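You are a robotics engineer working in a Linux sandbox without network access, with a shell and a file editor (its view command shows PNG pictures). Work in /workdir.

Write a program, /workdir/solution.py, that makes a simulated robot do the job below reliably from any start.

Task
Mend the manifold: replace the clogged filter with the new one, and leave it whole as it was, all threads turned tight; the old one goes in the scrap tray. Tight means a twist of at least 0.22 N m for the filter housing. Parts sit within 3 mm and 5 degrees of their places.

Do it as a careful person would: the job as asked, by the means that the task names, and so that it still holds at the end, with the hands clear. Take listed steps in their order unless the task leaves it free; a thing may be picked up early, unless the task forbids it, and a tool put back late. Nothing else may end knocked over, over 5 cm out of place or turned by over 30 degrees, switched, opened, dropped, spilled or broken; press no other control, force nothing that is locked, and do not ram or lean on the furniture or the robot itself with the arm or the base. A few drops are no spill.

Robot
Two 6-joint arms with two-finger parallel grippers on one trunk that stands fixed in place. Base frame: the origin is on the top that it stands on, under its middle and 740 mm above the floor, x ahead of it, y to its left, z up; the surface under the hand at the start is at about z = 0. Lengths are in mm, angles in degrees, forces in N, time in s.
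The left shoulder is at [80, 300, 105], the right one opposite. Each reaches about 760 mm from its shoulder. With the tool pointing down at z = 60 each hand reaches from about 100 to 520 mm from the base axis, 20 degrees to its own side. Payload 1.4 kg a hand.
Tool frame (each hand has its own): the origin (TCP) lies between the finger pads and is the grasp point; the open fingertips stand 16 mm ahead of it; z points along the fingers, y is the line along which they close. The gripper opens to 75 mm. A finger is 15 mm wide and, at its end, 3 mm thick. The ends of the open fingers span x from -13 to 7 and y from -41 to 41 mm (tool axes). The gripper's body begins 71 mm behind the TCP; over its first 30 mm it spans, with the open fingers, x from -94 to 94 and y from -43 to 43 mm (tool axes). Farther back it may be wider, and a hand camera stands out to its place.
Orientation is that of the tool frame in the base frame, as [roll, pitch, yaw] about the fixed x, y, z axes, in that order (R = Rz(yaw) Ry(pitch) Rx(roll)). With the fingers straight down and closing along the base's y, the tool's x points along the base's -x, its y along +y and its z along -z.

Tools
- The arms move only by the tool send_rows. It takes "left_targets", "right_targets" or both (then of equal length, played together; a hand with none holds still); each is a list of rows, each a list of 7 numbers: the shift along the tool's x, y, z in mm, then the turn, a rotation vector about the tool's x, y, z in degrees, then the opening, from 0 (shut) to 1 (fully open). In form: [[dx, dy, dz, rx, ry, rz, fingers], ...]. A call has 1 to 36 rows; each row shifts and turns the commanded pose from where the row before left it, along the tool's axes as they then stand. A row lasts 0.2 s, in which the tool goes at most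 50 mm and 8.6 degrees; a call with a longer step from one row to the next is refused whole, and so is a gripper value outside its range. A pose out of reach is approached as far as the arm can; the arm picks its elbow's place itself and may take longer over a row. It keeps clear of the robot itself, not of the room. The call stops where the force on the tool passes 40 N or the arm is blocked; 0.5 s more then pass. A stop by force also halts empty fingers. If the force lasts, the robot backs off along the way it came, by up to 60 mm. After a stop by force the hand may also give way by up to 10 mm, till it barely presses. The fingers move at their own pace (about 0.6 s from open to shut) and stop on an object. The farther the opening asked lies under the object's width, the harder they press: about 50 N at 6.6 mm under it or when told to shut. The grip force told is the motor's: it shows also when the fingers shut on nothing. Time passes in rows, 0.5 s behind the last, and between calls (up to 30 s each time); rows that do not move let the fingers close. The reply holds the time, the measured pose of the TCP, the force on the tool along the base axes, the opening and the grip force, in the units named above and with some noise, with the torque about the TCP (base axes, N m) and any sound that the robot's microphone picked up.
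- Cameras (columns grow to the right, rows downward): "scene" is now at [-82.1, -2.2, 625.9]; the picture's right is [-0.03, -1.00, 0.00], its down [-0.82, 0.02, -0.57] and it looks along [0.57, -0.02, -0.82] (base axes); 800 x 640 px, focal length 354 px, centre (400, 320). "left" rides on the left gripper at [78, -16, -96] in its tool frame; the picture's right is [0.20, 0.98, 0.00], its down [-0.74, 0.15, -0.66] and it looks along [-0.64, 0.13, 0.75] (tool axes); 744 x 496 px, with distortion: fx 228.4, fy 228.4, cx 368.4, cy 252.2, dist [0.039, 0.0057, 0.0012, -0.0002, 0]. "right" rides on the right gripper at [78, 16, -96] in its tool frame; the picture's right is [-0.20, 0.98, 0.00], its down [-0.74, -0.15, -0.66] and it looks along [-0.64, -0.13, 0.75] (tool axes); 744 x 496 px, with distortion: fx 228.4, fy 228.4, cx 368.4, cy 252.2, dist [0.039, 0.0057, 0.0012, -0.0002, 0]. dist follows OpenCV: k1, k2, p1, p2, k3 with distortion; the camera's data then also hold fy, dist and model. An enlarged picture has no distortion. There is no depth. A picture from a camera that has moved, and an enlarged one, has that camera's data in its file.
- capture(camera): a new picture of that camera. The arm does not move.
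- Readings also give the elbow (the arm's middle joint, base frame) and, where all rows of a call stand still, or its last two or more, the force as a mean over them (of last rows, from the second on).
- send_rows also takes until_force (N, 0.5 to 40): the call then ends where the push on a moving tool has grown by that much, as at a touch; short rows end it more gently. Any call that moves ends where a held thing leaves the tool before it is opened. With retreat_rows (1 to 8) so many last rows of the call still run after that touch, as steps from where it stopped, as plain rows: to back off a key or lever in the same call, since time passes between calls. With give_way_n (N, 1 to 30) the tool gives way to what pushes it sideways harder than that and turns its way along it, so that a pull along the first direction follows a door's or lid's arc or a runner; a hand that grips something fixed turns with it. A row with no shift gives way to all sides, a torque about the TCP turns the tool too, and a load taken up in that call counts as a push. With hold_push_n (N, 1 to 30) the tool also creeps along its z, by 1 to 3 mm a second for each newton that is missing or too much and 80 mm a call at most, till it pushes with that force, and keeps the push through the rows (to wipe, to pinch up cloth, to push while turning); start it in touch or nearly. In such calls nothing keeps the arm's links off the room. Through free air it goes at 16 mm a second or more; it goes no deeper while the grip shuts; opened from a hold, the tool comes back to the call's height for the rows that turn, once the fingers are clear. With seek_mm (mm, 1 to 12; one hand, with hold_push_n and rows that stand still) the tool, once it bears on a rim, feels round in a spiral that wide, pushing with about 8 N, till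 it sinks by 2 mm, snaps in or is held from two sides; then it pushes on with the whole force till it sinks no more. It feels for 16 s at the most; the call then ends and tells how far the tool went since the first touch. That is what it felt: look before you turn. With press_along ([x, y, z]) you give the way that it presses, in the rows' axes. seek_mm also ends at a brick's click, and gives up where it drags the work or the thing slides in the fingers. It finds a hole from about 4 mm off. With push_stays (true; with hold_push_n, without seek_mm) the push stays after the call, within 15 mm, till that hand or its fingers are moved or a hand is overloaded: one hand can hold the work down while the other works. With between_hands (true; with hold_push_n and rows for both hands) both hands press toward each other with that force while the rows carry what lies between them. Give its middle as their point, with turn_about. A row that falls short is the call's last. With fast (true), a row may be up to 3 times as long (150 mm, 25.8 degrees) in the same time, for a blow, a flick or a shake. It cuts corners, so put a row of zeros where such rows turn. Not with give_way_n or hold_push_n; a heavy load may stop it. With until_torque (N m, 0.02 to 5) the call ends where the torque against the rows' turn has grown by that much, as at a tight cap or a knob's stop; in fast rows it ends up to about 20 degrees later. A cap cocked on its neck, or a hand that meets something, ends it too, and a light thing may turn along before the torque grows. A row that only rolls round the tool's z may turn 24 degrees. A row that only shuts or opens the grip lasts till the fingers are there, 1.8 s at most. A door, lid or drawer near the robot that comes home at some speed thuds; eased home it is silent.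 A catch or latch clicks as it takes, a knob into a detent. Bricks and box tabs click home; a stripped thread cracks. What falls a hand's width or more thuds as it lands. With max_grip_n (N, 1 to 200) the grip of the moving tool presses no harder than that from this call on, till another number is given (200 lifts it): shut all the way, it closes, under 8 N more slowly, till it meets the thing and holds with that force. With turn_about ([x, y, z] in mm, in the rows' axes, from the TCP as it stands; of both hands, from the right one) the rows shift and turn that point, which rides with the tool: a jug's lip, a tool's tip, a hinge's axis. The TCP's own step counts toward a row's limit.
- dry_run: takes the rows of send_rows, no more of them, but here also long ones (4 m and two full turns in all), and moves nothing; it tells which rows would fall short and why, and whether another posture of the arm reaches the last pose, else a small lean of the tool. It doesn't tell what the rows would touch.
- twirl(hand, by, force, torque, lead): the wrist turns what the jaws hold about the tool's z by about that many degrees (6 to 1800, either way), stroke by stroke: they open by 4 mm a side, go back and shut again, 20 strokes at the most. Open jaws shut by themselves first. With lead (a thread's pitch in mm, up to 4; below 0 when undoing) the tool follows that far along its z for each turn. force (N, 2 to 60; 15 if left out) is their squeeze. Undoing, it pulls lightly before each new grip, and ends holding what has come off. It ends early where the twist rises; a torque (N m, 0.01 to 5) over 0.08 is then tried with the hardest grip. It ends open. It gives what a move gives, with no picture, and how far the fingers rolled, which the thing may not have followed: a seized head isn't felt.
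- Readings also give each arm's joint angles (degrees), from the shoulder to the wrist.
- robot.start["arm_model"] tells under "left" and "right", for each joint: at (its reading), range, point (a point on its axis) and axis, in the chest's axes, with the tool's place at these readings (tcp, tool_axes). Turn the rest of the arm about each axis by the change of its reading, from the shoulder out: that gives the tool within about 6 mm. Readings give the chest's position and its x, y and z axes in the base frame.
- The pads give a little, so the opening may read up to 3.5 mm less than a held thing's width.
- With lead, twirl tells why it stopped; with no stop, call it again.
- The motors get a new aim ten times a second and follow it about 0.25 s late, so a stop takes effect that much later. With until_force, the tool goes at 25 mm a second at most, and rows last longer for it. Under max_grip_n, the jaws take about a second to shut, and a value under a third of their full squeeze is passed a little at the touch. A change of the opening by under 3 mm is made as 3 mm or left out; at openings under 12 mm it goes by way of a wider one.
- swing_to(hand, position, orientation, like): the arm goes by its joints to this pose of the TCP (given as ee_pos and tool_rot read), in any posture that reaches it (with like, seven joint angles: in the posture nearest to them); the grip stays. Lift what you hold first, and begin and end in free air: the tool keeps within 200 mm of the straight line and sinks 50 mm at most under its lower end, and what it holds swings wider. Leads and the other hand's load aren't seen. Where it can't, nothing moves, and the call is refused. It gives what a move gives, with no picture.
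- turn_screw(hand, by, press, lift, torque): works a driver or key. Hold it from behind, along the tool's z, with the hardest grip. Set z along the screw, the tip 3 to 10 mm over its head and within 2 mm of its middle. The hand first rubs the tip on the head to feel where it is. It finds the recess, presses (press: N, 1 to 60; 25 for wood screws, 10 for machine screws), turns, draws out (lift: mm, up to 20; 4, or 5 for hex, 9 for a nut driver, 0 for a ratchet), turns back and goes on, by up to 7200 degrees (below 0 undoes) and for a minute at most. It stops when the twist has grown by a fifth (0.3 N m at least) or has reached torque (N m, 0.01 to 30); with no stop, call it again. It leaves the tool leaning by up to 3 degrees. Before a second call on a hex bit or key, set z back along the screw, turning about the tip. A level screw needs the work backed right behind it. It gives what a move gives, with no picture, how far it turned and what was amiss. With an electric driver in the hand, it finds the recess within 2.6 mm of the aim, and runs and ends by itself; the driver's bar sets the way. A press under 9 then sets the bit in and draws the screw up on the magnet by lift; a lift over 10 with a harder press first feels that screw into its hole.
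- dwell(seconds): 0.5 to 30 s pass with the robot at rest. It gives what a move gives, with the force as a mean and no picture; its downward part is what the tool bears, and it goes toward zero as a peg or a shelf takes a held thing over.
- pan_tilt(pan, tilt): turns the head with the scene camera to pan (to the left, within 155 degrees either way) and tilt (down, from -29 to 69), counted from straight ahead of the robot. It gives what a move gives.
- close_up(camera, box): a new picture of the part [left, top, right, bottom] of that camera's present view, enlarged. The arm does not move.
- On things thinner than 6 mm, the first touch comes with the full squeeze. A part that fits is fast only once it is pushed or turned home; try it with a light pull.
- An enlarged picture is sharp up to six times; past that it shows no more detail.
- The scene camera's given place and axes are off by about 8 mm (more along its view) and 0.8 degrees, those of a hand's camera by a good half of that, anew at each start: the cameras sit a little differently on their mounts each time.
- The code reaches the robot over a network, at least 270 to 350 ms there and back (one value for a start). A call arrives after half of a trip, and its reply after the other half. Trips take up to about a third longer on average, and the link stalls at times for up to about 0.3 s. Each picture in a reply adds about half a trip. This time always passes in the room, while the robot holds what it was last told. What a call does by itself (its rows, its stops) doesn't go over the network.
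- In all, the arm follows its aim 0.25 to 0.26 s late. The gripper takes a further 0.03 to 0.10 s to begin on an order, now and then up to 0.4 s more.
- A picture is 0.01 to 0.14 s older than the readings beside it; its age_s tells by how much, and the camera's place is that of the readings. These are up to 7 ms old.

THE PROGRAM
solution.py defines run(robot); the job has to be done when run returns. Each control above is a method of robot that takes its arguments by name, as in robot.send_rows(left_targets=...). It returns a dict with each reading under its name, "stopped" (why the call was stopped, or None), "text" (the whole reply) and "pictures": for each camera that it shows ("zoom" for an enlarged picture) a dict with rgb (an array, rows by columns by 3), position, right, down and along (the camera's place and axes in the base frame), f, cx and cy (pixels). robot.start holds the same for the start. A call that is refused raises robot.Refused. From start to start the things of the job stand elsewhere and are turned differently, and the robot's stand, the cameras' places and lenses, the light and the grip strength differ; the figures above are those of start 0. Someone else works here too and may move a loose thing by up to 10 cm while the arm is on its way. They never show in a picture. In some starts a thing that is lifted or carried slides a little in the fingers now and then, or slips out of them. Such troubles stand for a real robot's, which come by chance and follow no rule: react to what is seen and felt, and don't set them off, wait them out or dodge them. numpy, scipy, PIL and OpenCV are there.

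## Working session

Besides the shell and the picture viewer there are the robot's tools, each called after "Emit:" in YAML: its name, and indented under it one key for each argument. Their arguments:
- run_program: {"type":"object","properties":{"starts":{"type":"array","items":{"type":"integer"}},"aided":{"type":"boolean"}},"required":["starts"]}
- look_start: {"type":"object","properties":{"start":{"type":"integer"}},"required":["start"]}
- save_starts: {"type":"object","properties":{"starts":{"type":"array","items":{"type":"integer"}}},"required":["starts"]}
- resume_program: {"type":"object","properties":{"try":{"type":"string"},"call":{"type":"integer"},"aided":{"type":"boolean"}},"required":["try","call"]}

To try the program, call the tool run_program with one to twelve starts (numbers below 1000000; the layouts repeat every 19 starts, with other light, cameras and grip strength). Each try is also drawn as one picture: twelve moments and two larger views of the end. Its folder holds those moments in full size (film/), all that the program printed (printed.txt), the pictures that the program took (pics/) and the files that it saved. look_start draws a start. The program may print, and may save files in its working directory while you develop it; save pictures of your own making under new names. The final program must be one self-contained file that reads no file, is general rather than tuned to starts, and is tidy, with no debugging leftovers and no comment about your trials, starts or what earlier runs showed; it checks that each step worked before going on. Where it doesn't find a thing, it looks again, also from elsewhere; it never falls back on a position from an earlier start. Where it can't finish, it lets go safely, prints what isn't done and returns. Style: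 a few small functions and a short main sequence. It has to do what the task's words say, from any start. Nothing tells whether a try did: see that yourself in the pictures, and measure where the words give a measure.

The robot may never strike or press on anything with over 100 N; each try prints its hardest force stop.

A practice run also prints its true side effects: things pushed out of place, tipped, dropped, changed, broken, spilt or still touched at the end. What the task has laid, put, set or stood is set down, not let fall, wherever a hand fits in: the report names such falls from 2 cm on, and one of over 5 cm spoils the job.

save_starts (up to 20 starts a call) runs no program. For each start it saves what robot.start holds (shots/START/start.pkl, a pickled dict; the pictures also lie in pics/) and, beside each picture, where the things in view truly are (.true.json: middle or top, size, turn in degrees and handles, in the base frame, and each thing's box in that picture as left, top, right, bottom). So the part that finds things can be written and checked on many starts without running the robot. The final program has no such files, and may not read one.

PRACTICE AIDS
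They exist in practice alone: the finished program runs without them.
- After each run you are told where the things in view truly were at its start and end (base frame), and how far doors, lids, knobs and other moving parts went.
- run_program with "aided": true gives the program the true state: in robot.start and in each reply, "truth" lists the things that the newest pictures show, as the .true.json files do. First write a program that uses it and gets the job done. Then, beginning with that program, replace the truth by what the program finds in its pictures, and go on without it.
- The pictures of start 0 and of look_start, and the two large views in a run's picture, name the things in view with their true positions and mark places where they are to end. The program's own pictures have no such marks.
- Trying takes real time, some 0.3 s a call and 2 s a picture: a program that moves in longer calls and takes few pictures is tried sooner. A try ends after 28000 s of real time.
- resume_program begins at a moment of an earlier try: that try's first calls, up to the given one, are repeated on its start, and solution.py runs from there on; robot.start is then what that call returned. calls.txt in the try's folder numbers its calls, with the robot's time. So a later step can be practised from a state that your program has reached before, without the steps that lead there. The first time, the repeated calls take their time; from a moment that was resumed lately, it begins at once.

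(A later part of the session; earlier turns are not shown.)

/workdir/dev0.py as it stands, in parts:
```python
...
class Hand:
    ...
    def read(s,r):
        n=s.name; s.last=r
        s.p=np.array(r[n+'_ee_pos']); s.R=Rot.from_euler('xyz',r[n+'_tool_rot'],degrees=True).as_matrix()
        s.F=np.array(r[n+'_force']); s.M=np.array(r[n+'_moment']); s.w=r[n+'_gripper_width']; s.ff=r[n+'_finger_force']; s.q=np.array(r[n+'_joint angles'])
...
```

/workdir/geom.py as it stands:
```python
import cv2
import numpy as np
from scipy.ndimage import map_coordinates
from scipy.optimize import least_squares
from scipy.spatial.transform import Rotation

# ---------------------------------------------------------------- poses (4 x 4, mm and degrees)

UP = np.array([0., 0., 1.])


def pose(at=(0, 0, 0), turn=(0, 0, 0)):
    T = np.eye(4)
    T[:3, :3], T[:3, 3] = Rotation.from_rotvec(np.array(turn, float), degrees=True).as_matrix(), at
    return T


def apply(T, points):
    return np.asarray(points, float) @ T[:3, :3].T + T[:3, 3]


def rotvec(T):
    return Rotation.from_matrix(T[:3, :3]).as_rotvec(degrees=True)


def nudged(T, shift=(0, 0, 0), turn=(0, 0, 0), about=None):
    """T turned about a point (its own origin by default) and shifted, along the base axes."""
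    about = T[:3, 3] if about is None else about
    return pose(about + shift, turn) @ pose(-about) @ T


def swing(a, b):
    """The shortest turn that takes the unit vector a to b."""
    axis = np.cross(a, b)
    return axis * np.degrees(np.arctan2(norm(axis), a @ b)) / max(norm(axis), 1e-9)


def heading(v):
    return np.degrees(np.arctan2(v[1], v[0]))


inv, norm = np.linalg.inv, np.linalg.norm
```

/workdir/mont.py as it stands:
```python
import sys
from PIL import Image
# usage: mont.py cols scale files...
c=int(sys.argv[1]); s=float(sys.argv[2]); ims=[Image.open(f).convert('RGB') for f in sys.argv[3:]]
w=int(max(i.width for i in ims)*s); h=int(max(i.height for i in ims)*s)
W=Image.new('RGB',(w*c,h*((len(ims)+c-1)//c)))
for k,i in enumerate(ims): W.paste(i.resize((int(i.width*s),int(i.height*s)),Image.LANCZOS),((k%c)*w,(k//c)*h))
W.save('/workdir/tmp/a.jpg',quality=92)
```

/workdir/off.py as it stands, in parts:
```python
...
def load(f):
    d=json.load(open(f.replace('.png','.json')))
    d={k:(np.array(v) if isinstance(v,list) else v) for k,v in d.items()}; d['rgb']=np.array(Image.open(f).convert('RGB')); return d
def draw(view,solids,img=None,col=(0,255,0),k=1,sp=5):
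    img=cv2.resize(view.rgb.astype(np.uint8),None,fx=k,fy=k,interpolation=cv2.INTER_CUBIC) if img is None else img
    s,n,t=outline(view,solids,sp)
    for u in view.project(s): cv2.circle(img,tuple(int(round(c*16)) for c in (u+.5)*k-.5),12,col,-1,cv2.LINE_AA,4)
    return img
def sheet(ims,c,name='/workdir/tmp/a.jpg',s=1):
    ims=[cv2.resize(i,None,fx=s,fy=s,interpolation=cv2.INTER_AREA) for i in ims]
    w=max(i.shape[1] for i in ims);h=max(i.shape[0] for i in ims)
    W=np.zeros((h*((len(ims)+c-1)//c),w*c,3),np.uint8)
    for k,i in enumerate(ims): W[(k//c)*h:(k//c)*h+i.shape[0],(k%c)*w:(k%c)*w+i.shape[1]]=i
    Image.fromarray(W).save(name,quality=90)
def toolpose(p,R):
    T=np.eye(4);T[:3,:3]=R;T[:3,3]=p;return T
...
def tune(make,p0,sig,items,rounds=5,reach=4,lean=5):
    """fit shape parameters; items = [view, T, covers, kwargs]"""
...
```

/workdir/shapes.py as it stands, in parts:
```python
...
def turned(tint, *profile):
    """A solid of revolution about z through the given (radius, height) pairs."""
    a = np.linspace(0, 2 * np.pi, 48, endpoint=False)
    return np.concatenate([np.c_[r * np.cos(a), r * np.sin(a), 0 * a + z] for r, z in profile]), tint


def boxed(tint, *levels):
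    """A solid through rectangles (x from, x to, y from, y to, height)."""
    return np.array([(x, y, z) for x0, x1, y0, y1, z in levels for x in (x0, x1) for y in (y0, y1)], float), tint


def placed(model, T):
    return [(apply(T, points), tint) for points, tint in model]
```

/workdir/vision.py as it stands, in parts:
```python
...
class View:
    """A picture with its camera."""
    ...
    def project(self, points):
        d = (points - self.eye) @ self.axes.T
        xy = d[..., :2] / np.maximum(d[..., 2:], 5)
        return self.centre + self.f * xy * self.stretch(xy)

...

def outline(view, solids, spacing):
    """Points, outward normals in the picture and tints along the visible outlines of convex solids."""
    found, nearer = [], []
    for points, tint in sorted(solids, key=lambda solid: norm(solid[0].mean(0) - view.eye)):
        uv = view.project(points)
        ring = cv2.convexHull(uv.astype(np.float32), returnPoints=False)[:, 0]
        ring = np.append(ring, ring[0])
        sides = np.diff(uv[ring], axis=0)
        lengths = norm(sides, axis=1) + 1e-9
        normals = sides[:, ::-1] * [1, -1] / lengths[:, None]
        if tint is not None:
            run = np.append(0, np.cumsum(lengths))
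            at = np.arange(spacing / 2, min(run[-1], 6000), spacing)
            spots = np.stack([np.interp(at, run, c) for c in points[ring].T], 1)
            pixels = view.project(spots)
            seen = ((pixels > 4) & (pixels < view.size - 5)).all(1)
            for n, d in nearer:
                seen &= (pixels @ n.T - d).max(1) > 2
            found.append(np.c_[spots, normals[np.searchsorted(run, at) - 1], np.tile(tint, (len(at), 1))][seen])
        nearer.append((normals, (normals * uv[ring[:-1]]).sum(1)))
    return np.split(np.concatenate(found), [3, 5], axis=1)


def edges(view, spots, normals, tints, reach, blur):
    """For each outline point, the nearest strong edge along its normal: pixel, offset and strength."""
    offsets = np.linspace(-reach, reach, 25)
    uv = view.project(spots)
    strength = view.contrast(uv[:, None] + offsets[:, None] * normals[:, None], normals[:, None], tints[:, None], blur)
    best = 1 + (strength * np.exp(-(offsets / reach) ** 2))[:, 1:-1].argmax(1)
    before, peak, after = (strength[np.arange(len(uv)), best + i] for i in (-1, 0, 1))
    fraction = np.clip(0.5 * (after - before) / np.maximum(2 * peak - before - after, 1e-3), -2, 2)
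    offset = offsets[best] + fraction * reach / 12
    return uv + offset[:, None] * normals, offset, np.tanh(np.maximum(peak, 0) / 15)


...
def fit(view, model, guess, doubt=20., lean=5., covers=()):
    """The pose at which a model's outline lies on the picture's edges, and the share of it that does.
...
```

View /workdir/tmp/a.jpg

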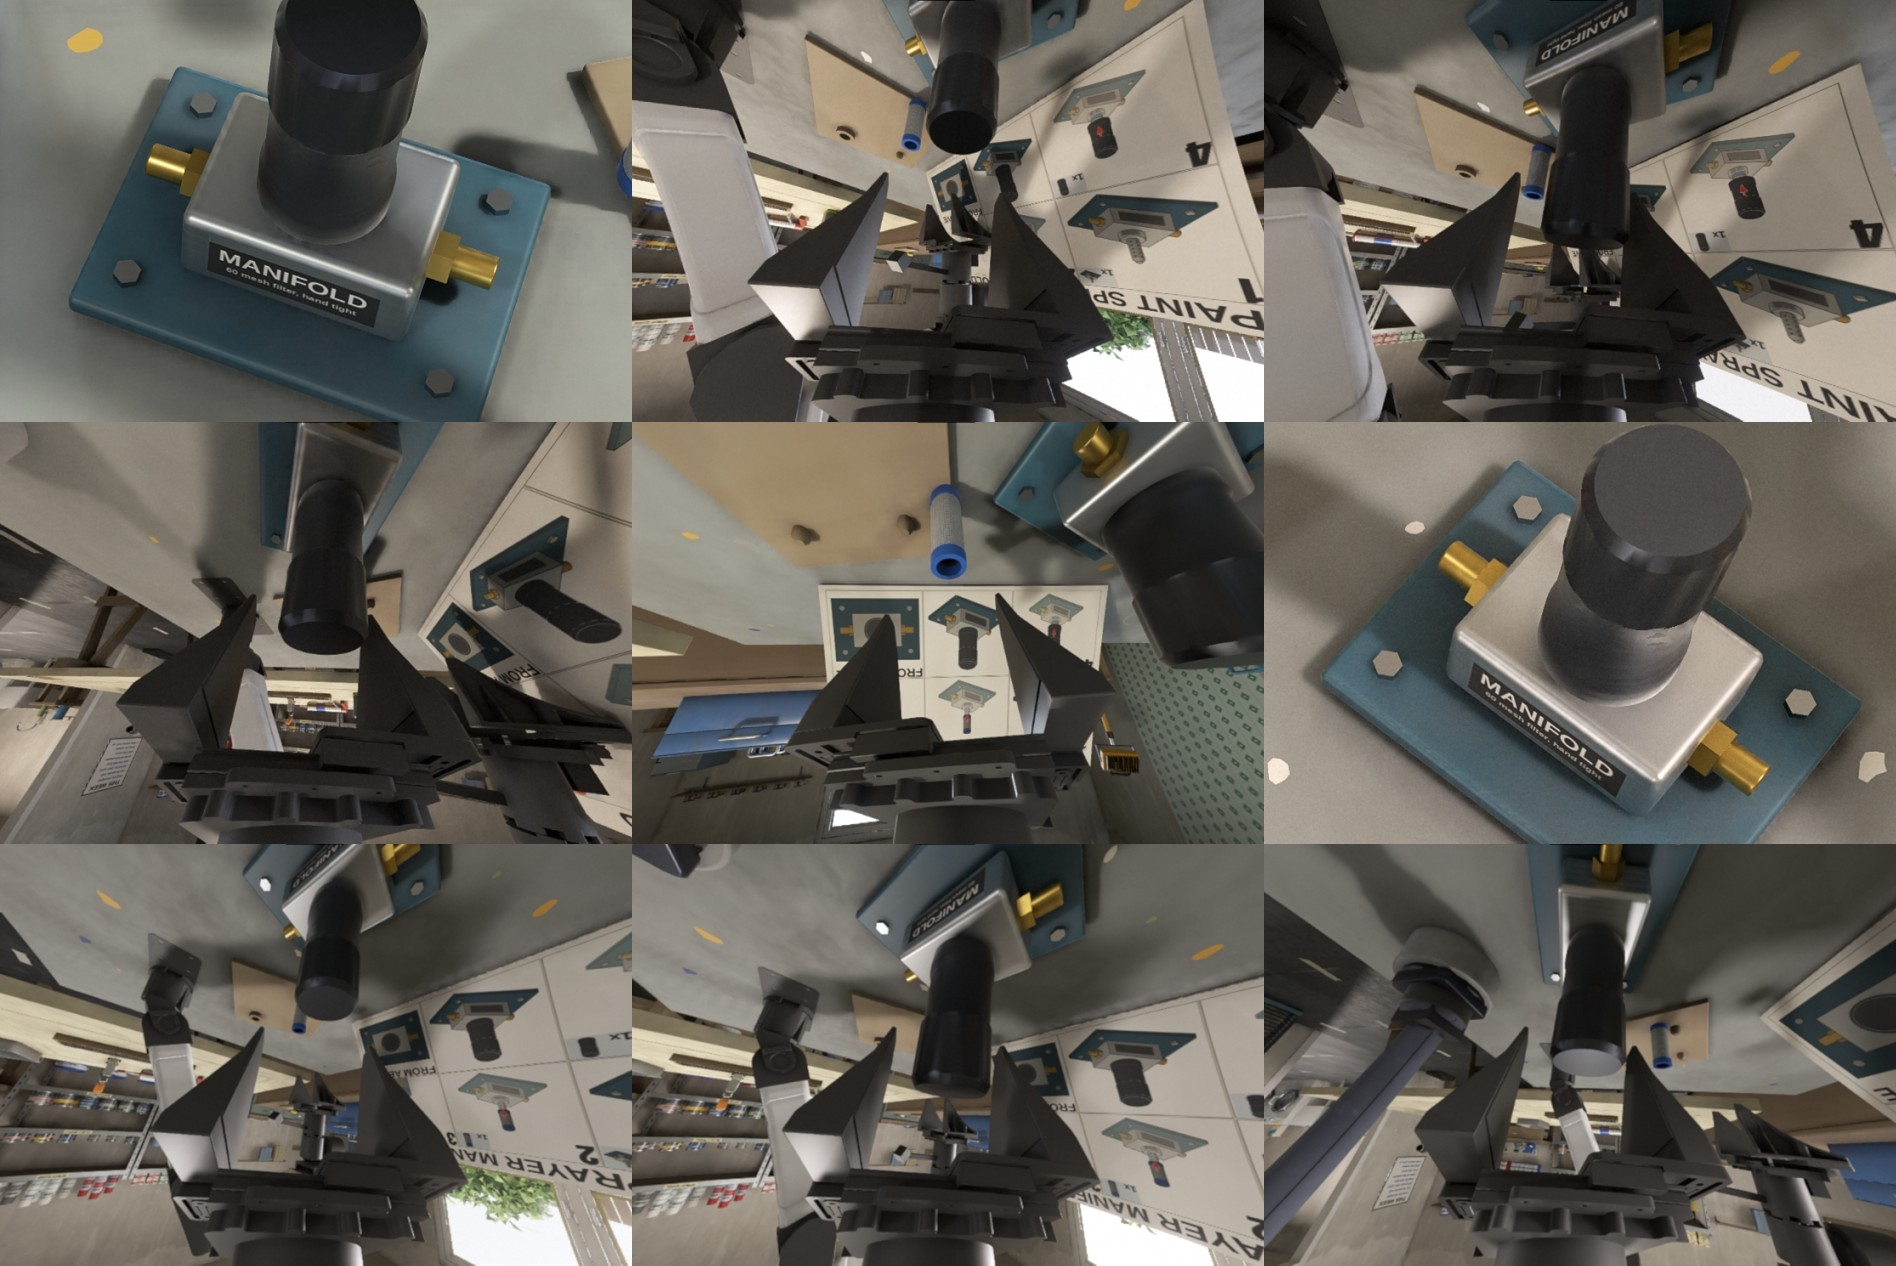

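```bash
cd /workdir && python3 - <<'E'
s=open('vision.py').read()
a=s.index('def outline('); b=s.index('def edges(')
s=s[:a]+'''def hidden(eye, spots, points):
    """Which spots lie inside the convex solid through points, or behind it as seen from eye."""
    faces = np.unique(ConvexHull(points).equations.round(3), axis=0)
    start, rate = faces[:, :3] @ eye + faces[:, 3] + 0.3, (spots - eye) @ faces[:, :3].T
    crossing = -start / np.where(rate == 0, 1e-9, rate)
    return np.where(rate < 0, crossing, 0).max(1) < np.where(rate >= 0, crossing, 1).min(1).clip(None, 1)


def outline(view, solids, spacing):
    """Points, outward normals in the picture and tints along the visible outlines of convex solids."""
    found, owners = [], []
    for i, (points, tint) in enumerate(solids):
        if tint is not None:
            uv = view.project(points)
            ring = cv2.convexHull(uv.astype(np.float32), returnPoints=False)[:, 0]
            ring = np.append(ring, ring[0])
            sides = np.diff(uv[ring], axis=0)
            lengths = norm(sides, axis=1) + 1e-9
            run = np.append(0, np.cumsum(lengths))
            at = np.arange(spacing / 2, min(run[-1], 6000), spacing)
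            normals = (sides[:, ::-1] * [1, -1] / lengths[:, None])[np.searchsorted(run, at) - 1]
            spots = np.stack([np.interp(at, run, c) for c in points[ring].T], 1)
            found.append(np.c_[spots, normals, np.tile(tint, (len(at), 1))])
            owners += [i] * len(at)
    found = np.concatenate(found)
    pixels = view.project(found[:, :3])
    seen = ((pixels > 4) & (pixels < view.size - 5)).all(1)
    for i, (points, _) in enumerate(solids):
        others = seen & (np.array(owners) != i)
        seen[others] = ~hidden(view.eye, found[others, :3], points)
    return np.split(found[seen], [3, 5], axis=1)


'''+s[b:]
open('vision.py','w').write(s)
g=open('geom.py').read().replace('from scipy.ndimage import map_coordinates\n','').replace('from scipy.spatial.transform','from scipy.spatial import ConvexHull\nfrom scipy.spatial.transform')
open('geom.py','w').write(g)
E
cat > t3.py <<'E'
from off import *
import time
def fingers(w):
    return [s for a,k in ((-w/2,-1),(w/2,1)) for s in (boxed(DARK,(-7,4,a,a+k*2.9,16),(-24.5,4.3,a,a+k*6.3,-4)),boxed(None,(-25,5,a-k*.5,a+k*7,-2),(-25,20,a,a+k*30,-60)))]
def cover(m): return [(p,None) for p,t in m]
def man(p):
    px,py,pz,bx,by,bz,c,fz,hx,hr,tx,tr,ox,oy,orr,oz,r1,z1,r2,z2,r3=p
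    M=[boxed(BLUE,(-px,px,-py,py,0),(-px,px,-py,py,pz)),
       boxed(METAL,(-bx,bx,-by+c,by-c,pz),(-bx+c,bx-c,-by,by,pz),(-bx,bx,-by+c,by-c,bz-c),(-bx+c,bx-c,-by,by,bz-c),(-bx+c,bx-c,-by+c,by-c,bz))]
    for s in (-1,1):
        M+=placed([turned(YELLOW,(hr,bx),(hr,hx)),turned(YELLOW,(tr,hx),(tr,tx))],pose((0,0,fz),(0,90*s,0)))
        for t in (-1,1): M+=placed([turned(METAL,(orr,pz),(orr,oz))],pose((s*ox,t*oy,0)))
    M+=[turned(DARK,(r1,52),(r1,z1)),turned(DARK,(r2,z1),(r2,z2),(r3,156))]
    return M
p0=[80,60,8,45,33,52,2,28,55,10,70,6,66,46,5.5,12,23,112,24.5,152,21]
items=[]
for s in (0,5,7,8,14,17):
    L=pickle.load(open(f'data/s{s}.pkl','rb')); tr={t['name']:t for t in L[0]['truth']}['sprayer manifold']
    G=pose(np.array(tr['centre'])*[1,1,0],(0,0,tr['yaw'])); sh={}
    for x in L:
        if x['tag']=='fingers':
            P=toolpose(x['p'],x['R']); T,q=fit(View(x['pic']),fingers(x['w']),P,doubt=10,lean=.1); sh[x['hand']]=(inv(P)@T)[:3,3]
        if x['tag']=='scenezoom' or x['tag'].startswith('m_'):
            cov=[]
            if 'hand' in x:
                P=toolpose(x['p'],x['R']); v=View(x['pic'],-x['R']@sh[x['hand']]); cov=placed(cover(fingers(x['w'])),P)
            else: v=View(x['pic'])
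            t0=time.time();T,q=fit(v,man(p0),G,doubt=25,lean=5,covers=cov)
            print(s,x['tag'],x.get('hand'),round(q,2),round(time.time()-t0,2),apply(T,[0,0,130])-apply(G,[0,0,130]),rotvec(T@inv(G)))
            items.append([v,T,cov,{},q,x['tag']])
pickle.dump(items,open('tmp/items.pkl','wb'))
sheet([draw(it[0],placed(man(p0),it[1])+it[2])[:496,:744] for it in items[:9]],3,s=.85)
E
python3 t3.py
```

```text
0 scenezoom None 0.46 0.24 [14.06  2.39 -2.77] [-0.6  -1.54  0.49]
0 m_hi left 0.71 0.13 [ 5.23  7.86 -0.46] [ 0.74  0.17 -1.84]
0 m_at left 0.43 0.2 [ 5.9   5.92 -0.85] [ 0.29 -0.94 -2.38]
0 m_at_z left 0.41 0.18 [ 5.4   6.43 -0.69] [ 0.31 -0.78 -2.55]
0 m_at2 left 0.45 0.18 [ 6.49  6.26 -1.03] [ 0.11 -1.27 -1.87]
0 m_-50 left 0.56 0.16 [6.23 5.42 0.88] [-0.73  1.16 -2.4 ]
0 m_50 left 0.5 0.18 [5.45 8.68 1.18] [ 1.29 -0.11 -1.36]
0 m_hi2 left 0.71 0.14 [ 6.89  8.38 -0.07] [ 0.71  0.23 -1.64]
0 m_hi right 0.61 0.15 [-6.35 15.83 10.39] [ 4.79 -0.18  2.44]
5 scenezoom None 0.48 0.18 [ 1.04 -1.91  1.08] [-0.72 -0.52 -0.59]
5 m_hi left 0.64 0.15 [ -6.86 -23.57  15.64] [-4.32 -0.61 -1.67]
5 m_at left 0.45 0.18 [-10.79 -11.5   14.84] [-4.74 -1.08 -1.5 ]
5 m_at_z left 0.38 0.19 [-12.18  -8.82  14.99] [-5.   -1.32 -1.46]
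5 m_at2 left 0.51 0.2 [ -7.48 -19.04  14.85] [-3.82 -0.45 -1.31]
5 m_-50 left 0.2 0.22 [ -5.15 -16.76  12.38] [ 1.27 -1.85 -1.23]
5 m_50 left 0.43 0.17 [ -6.25 -18.74  10.97] [-3.05 -1.14 -1.18]
5 m_hi2 left 0.62 0.15 [ -5.44 -22.78  15.44] [-4.53 -0.64 -1.45]
5 m_hi right 0.45 0.18 [ 18.99 -16.09  -4.48] [-3.48 -1.4  -1.9 ]
7 scenezoom None 0.49 0.19 [  5.47  -4.94 -11.65] [-0.01 -1.37 -0.71]
7 m_hi left 0.48 0.14 [ 6.78 -0.51  4.81] [-0.22 -0.8   0.26]
7 m_at left 0.48 0.19 [ 4.85 -1.22  3.68] [-1.15 -1.45 -0.18]
7 m_at_z left 0.39 0.18 [ 4.67 -1.09  3.64] [-1.15 -1.36 -0.03]
7 m_at2 left 0.45 0.21 [ 4.89 -1.25  3.84] [-1.05 -2.06 -1.23]
7 m_-50 left 0.45 0.16 [ 5.46 -2.47  3.94] [-1.65 -0.45 -1.27]
7 m_50 left 0.48 0.17 [6.79 1.17 5.37] [ 0.37 -0.6  -1.55]
7 m_hi2 left 0.49 0.14 [ 7.19 -0.42  4.94] [-0.25 -0.79  0.5 ]
7 m_hi right 0.61 0.15 [9.48 3.71 1.96] [-1.22 -2.46  1.05]
8 scenezoom None 0.45 0.19 [-0.98 -9.66  2.09] [-1.06 -1.25 -0.72]
8 m_hi left 0.44 0.15 [ -6.95 -10.57   8.37] [-1.57  2.84 -0.47]
8 m_at left 0.4 0.19 [-5.13 -7.56  7.21] [-2.84  1.98 -3.27]
8 m_at_z left 0.42 0.19 [-5.14 -7.46  9.52] [-4.06  0.84  0.46]
8 m_at2 left 0.4 0.19 [-4.61 -7.3   7.35] [-2.75  1.91 -3.15]
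8 m_-50 left 0.48 0.2 [-4.45 -6.92  7.37] [-1.6   1.42  0.89]
8 m_50 left 0.46 0.21 [-3.57 -8.89  3.21] [-2.95  1.36 -0.59]
8 m_hi2 left 0.43 0.16 [ -5.78 -10.56   7.94] [-1.57  2.96 -0.17]
8 m_hi right 0.52 0.17 [-14.28  11.34   3.69] [ 8.35 -3.92  1.06]
14 scenezoom None 0.41 0.18 [ -0.13  -6.53 -15.8 ] [-0.35 -0.22  0.03]
14 m_hi left 0.49 0.16 [-1.25 -7.64  5.91] [-1.55  1.35 -3.53]
14 m_at left 0.4 0.18 [-1.71 -4.33  5.42] [-2.05  1.08 -1.49]
14 m_at_z left 0.38 0.19 [-1.97 -3.96  5.24] [-3.87 -1.12 -0.55]
14 m_at2 left 0.42 0.19 [-1.22 -3.87  5.58] [-2.45  0.28 -2.81]
14 m_-50 left 0.45 0.18 [-2.21 -3.84  5.09] [-2.04  0.58  0.22]
14 m_50 left 0.5 0.19 [-1.05 -4.87  4.49] [-2.63 -1.62  0.95]
14 m_hi2 left 0.52 0.15 [-0.53 -7.    5.79] [-1.43  1.52 -1.75]
14 m_hi right 0.59 0.16 [-7.04 18.44 13.65] [ 4.95  0.38 -2.69]
17 scenezoom None 0.36 0.21 [12.85 -1.26 -5.71] [-0.7  -1.37  1.08]
17 m_hi left 0.58 0.14 [4.25 3.54 0.8 ] [ 0.36  0.   -1.57]
17 m_at left 0.48 0.18 [4.11 2.15 0.17] [-0.2  -0.2  -0.92]
17 m_at_z left 0.4 0.18 [ 3.65  2.47 -0.07] [-0.19 -0.09 -0.99]
17 m_at2 left 0.42 0.17 [5.46 3.21 0.23] [-0.19 -0.23 -0.63]
17 m_-50 left 0.56 0.17 [4.82 1.64 1.45] [-0.97  0.71 -1.73]
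17 m_50 left 0.51 0.18 [6.55 4.78 1.45] [ 1.08  1.34 -1.65]
17 m_hi2 left 0.59 0.14 [4.99 4.09 1.21] [ 0.31 -0.06 -1.34]
17 m_hi right 0.53 0.14 [-1.75  4.96  2.6 ] [1.18 0.51 1.54]
```

View /workdir/tmp/a.jpg

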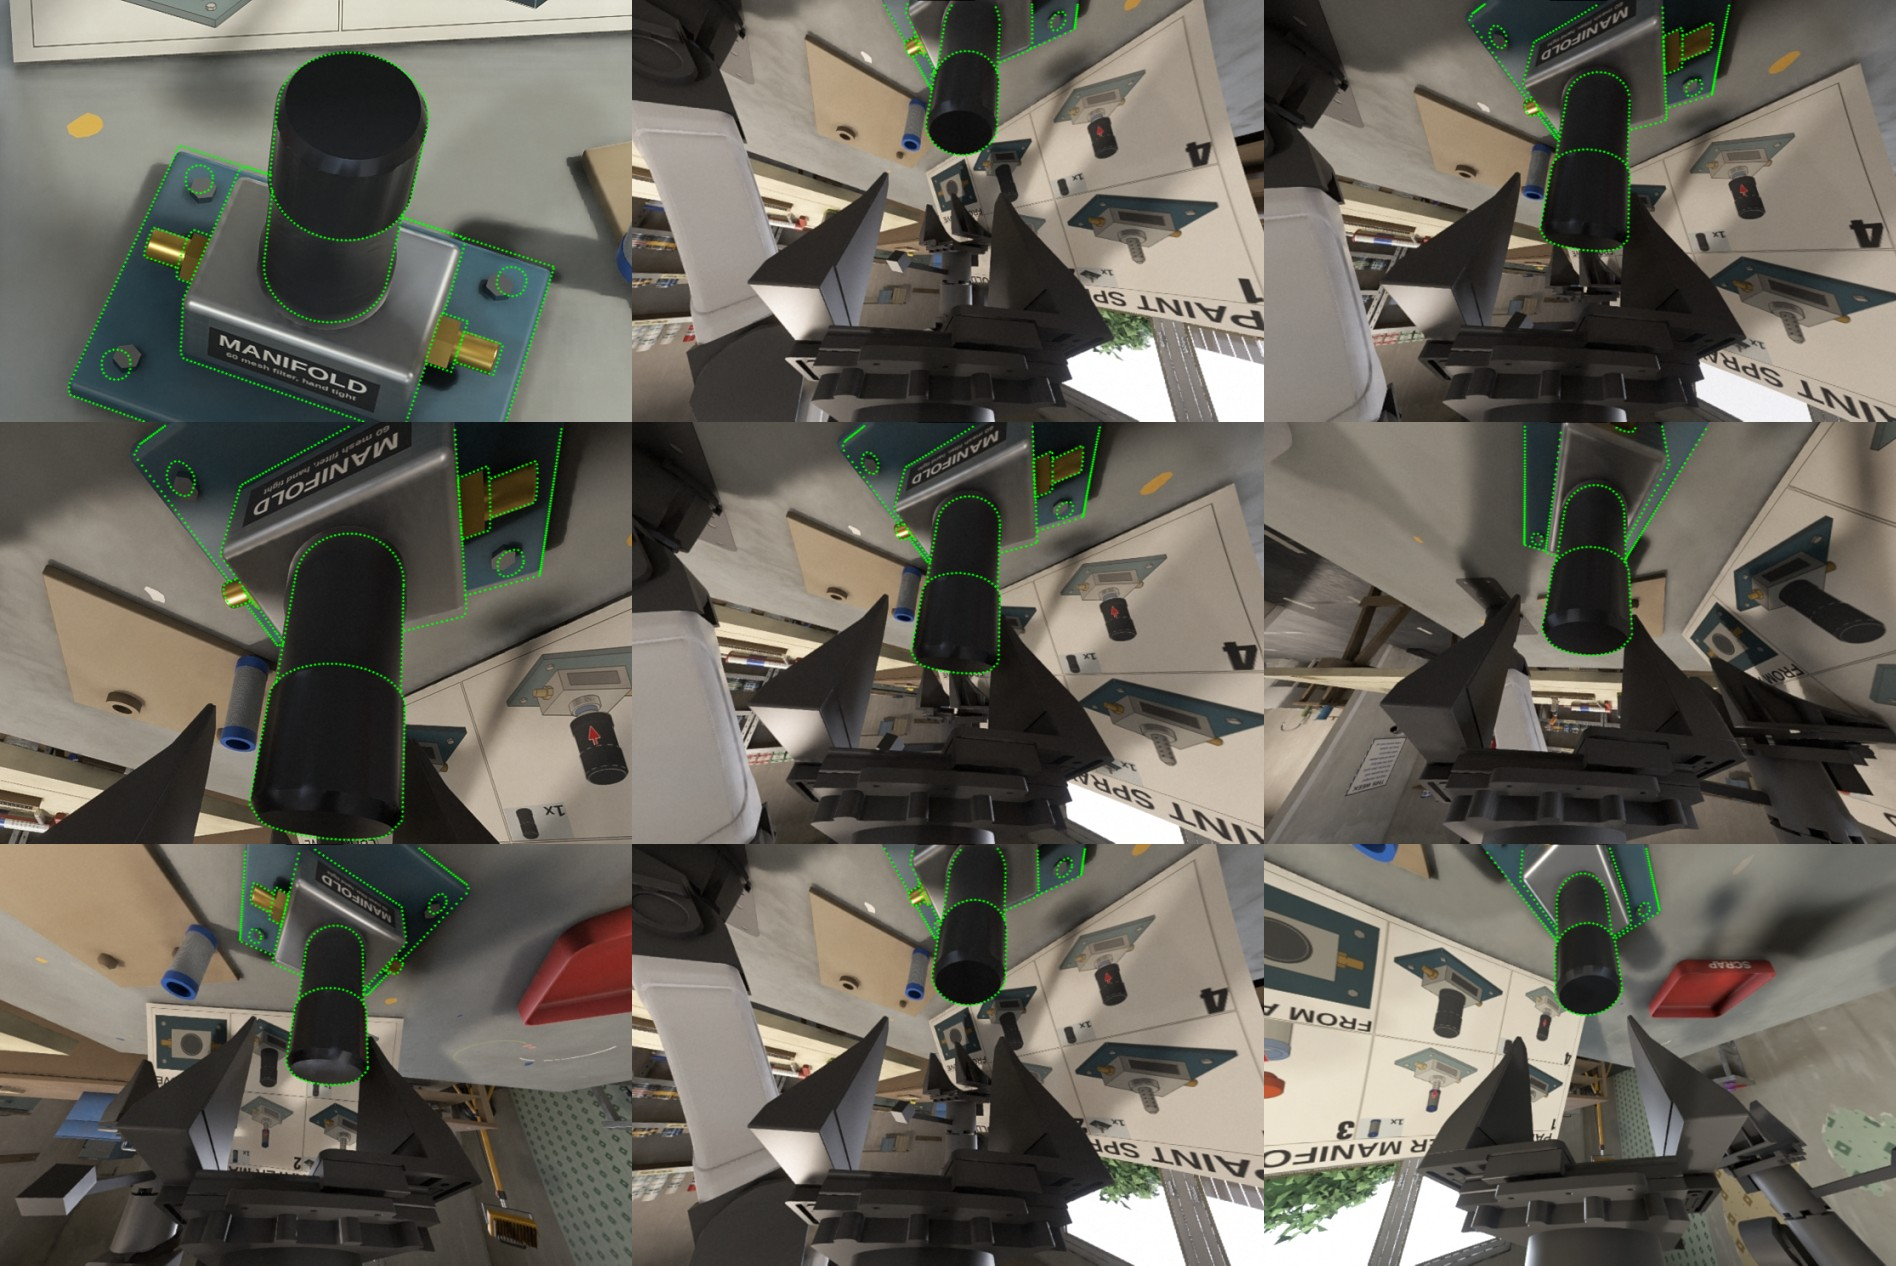

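```bash
cd /workdir && cat > t4.py <<'E'
from off import *
def cover(m): return [(p,None) for p,t in m]
def man(p):
    px,py,pz,bx,by,bz,c,fz,hx,hr,tx,tr,ox,oy,orr,oz,r0,za,r1,z1,r2,z2,r3,zt=p
    M=[boxed(BLUE,(-px,px,-py,py,1),(-px,px,-py,py,pz)),
       boxed(METAL,(-bx,bx,-by+c,by-c,pz),(-bx+c,bx-c,-by,by,pz),(-bx,bx,-by+c,by-c,bz-c),(-bx+c,bx-c,-by,by,bz-c),(-bx+c,bx-c,-by+c,by-c,bz))]
    for s in (-1,1):
        M+=placed([turned(YELLOW,(hr,bx),(hr,hx)),turned(YELLOW,(tr,hx),(tr,tx))],pose((0,0,fz),(0,90*s,0)))
        for t in (-1,1): M+=placed([turned((1,0,-1),(orr,pz),(orr,oz))],pose((s*ox,t*oy,0)))
    M+=[turned(DARK,(r0,52),(r0,za),(r1,z1)),turned(DARK,(r2,z1),(r2,z2),(r3,zt))]
    return M
p0=[79.5,59.5,8,45,33,52,2,28,55,10,70,6,64,44,5.5,13, 24,72,21.5,112,24.5,152,21,156]
sig=[.1,.1,3,3,3,3,1,3,3,2,3,2,3,3,1,3, 2,10,2,5,2,3,2,.1]
items=pickle.load(open('tmp/items.pkl','rb'))
items=[it for it in items if it[4]>.35]
p=tune(man,p0,sig,items,rounds=5,reach=5)
print([round(float(x),1) for x in p])
for it in items:
    T,q=fit(it[0],man(p),it[1],doubt=6,covers=it[2]); print(it[5],round(q,2),end='; ')
pickle.dump(items,open('tmp/items2.pkl','wb'))
sheet([draw(it[0],placed(man(p),it[1])+it[2],sp=7) for it in items if it[5] in('scenezoom',)][:4],2,s=1.1)
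E
time python3 t4.py
```

```text
0 [ 79.74  59.43   9.47  44.93  32.36  51.38   2.21  29.46  54.57   9.53  69.41   6.08  63.31  43.38   4.78  14.63  24.36  64.77  22.37 111.87  24.73 151.19  21.39 155.92] rms 0.625
1 [ 79.83  59.34  10.56  44.92  31.85  50.63   1.91  30.28  54.08   9.46  69.23   6.15  62.95  42.93   4.49  15.67  24.52  63.05  22.56 111.92  24.87 150.82  21.69 155.94] rms 0.577
2 [ 79.81  59.29  11.23  44.91  31.52  50.4    1.62  30.78  53.66   9.46  69.16   6.17  62.78  42.67   4.4   16.46  24.61  64.28  22.59 112.02  24.95 150.51  21.87 155.98] rms 0.524
3 [ 79.79  59.26  11.52  44.88  31.34  50.38   1.39  30.97  53.46   9.48  69.12   6.17  62.68  42.5    4.38  16.84  24.68  63.16  22.63 112.09  24.97 150.26  21.9  156.  ] rms 0.502
4 [ 79.77  59.25  11.64  44.86  31.23  50.37   1.23  31.03  53.38   9.48  69.11   6.17  62.63  42.42   4.4   16.98  24.72  63.72  22.6  112.1   24.98 150.14  21.92 156.02] rms 0.5
[79.8, 59.2, 11.6, 44.9, 31.2, 50.4, 1.2, 31.0, 53.4, 9.5, 69.1, 6.2, 62.6, 42.4, 4.4, 17.0, 24.7, 63.7, 22.6, 112.1, 25.0, 150.1, 21.9, 156.0]
scenezoom 0.65; m_hi 0.77; m_at 0.6; m_at_z 0.58; m_at2 0.62; m_-50 0.62; m_50 0.63; m_hi2 0.76; m_hi 0.77; scenezoom 0.7; m_hi 0.76; m_at 0.7; m_at_z 0.63; m_at2 0.68; m_50 0.64; m_hi2 0.77; m_hi 0.72; scenezoom 0.73; m_hi 0.64; m_at 0.63; m_at_z 0.6; m_at2 0.62; m_-50 0.56; m_50 0.63; m_hi2 0.65; m_hi 0.76; scenezoom 0.69; m_hi 0.65; m_at 0.64; m_at_z 0.59; m_at2 0.65; m_-50 0.65; m_50 0.67; m_hi2 0.65; m_hi 0.8; scenezoom 0.63; m_hi 0.66; m_at 0.63; m_at_z 0.61; m_at2 0.65; m_-50 0.6; m_50 0.65; m_hi2 0.69; m_hi 0.77; scenezoom 0.55; m_hi 0.64; m_at 0.62; m_at_z 0.57; m_at2 0.57; m_-50 0.64; m_50 0.64; m_hi2 0.67; m_hi 0.71; 
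real	0m58.829s
user	0m56.795s
sys	0m3.551s
```

View /workdir/tmp/a.jpg

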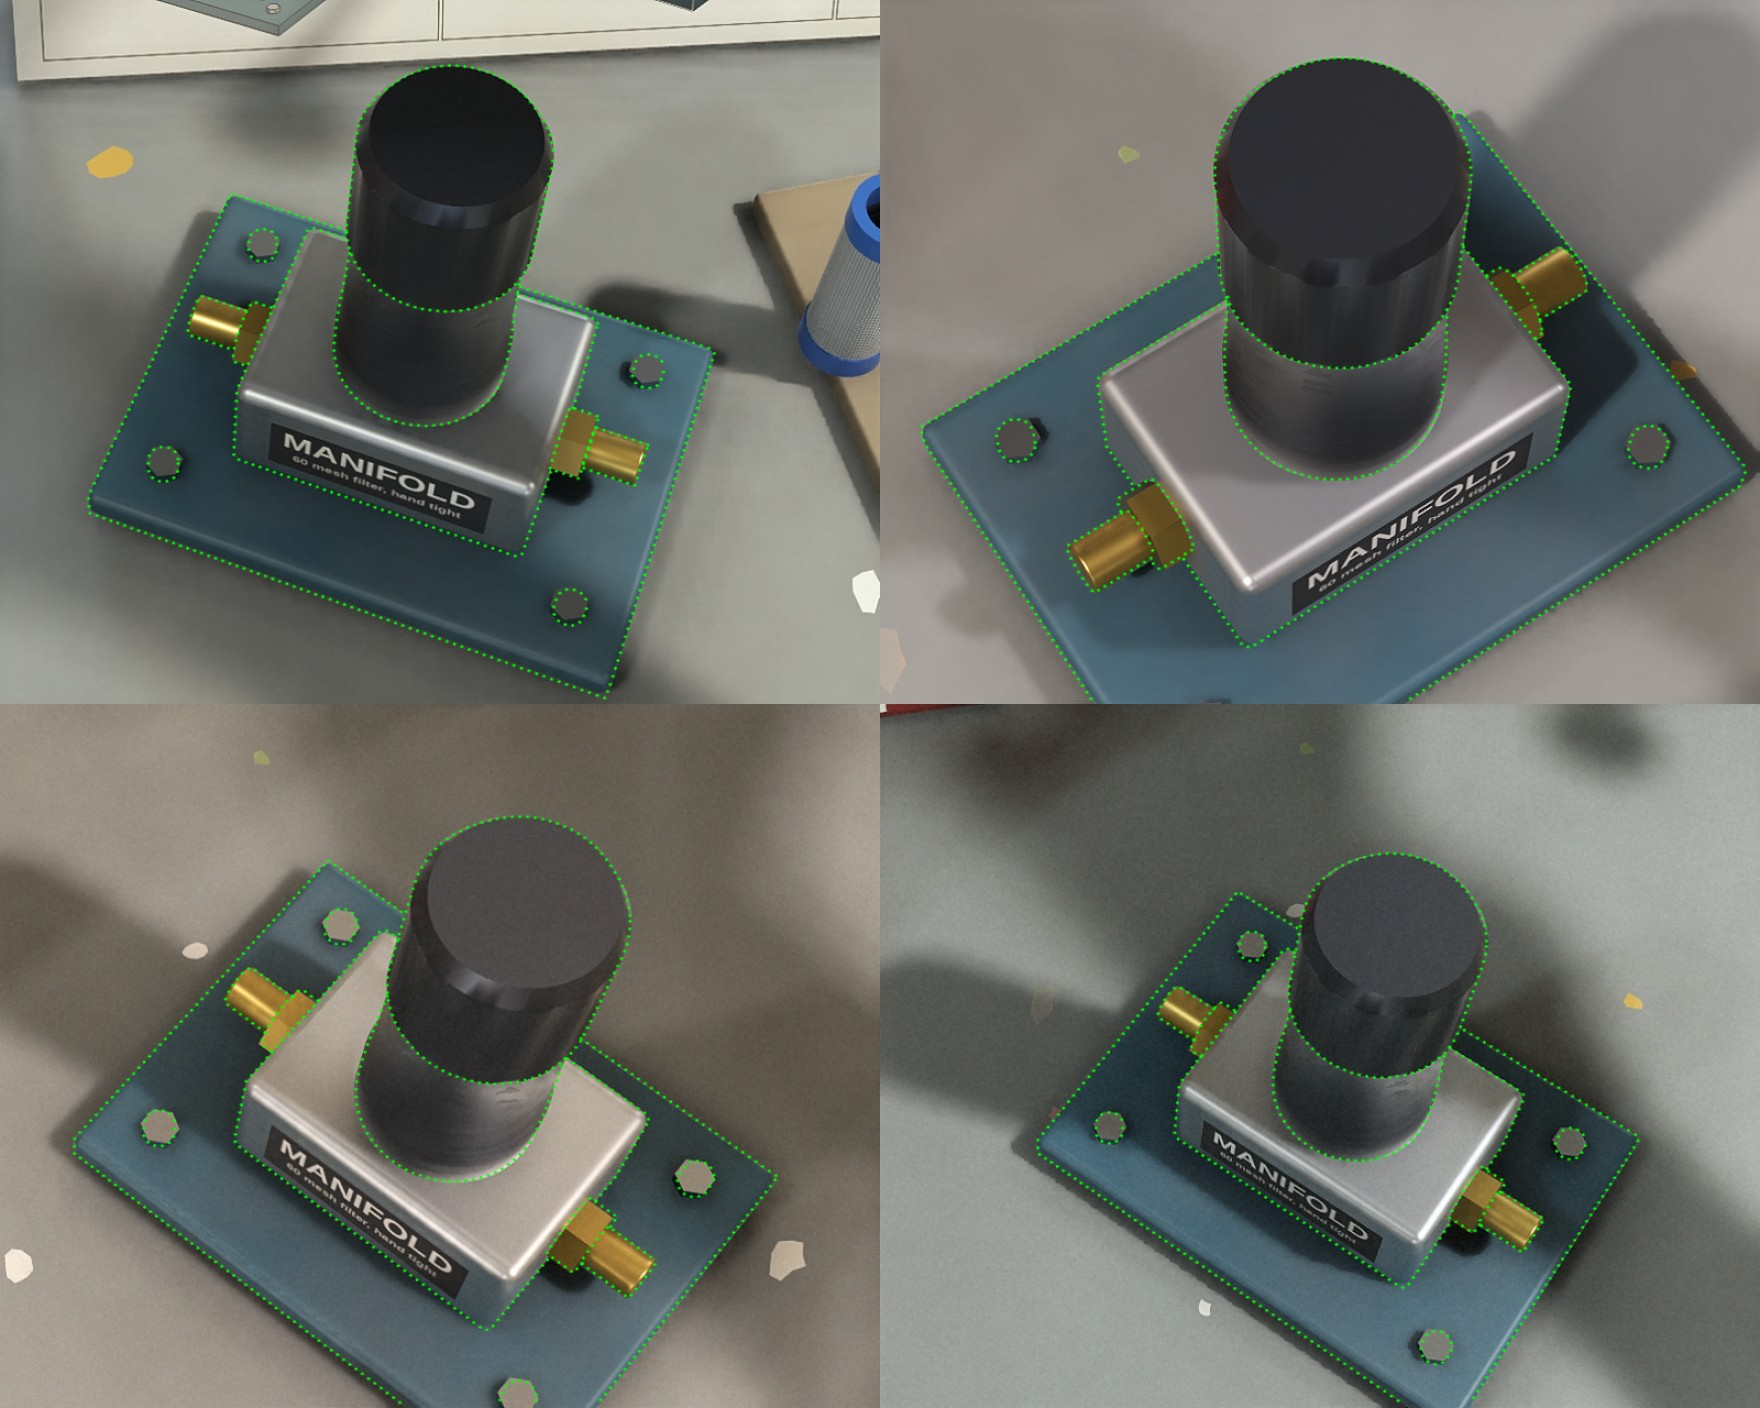

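```bash
cd /workdir
python3 mont.py 3 0.8 data/006/146_zoom.png data/006/158_zoom.png data/010/176_zoom.png data/010/188_zoom.png data/010/198_zoom.png data/010/220_zoom.png data/010/225_zoom.png data/010/218_right.png data/010/192_zoom.png
```

```text
(no output)
```

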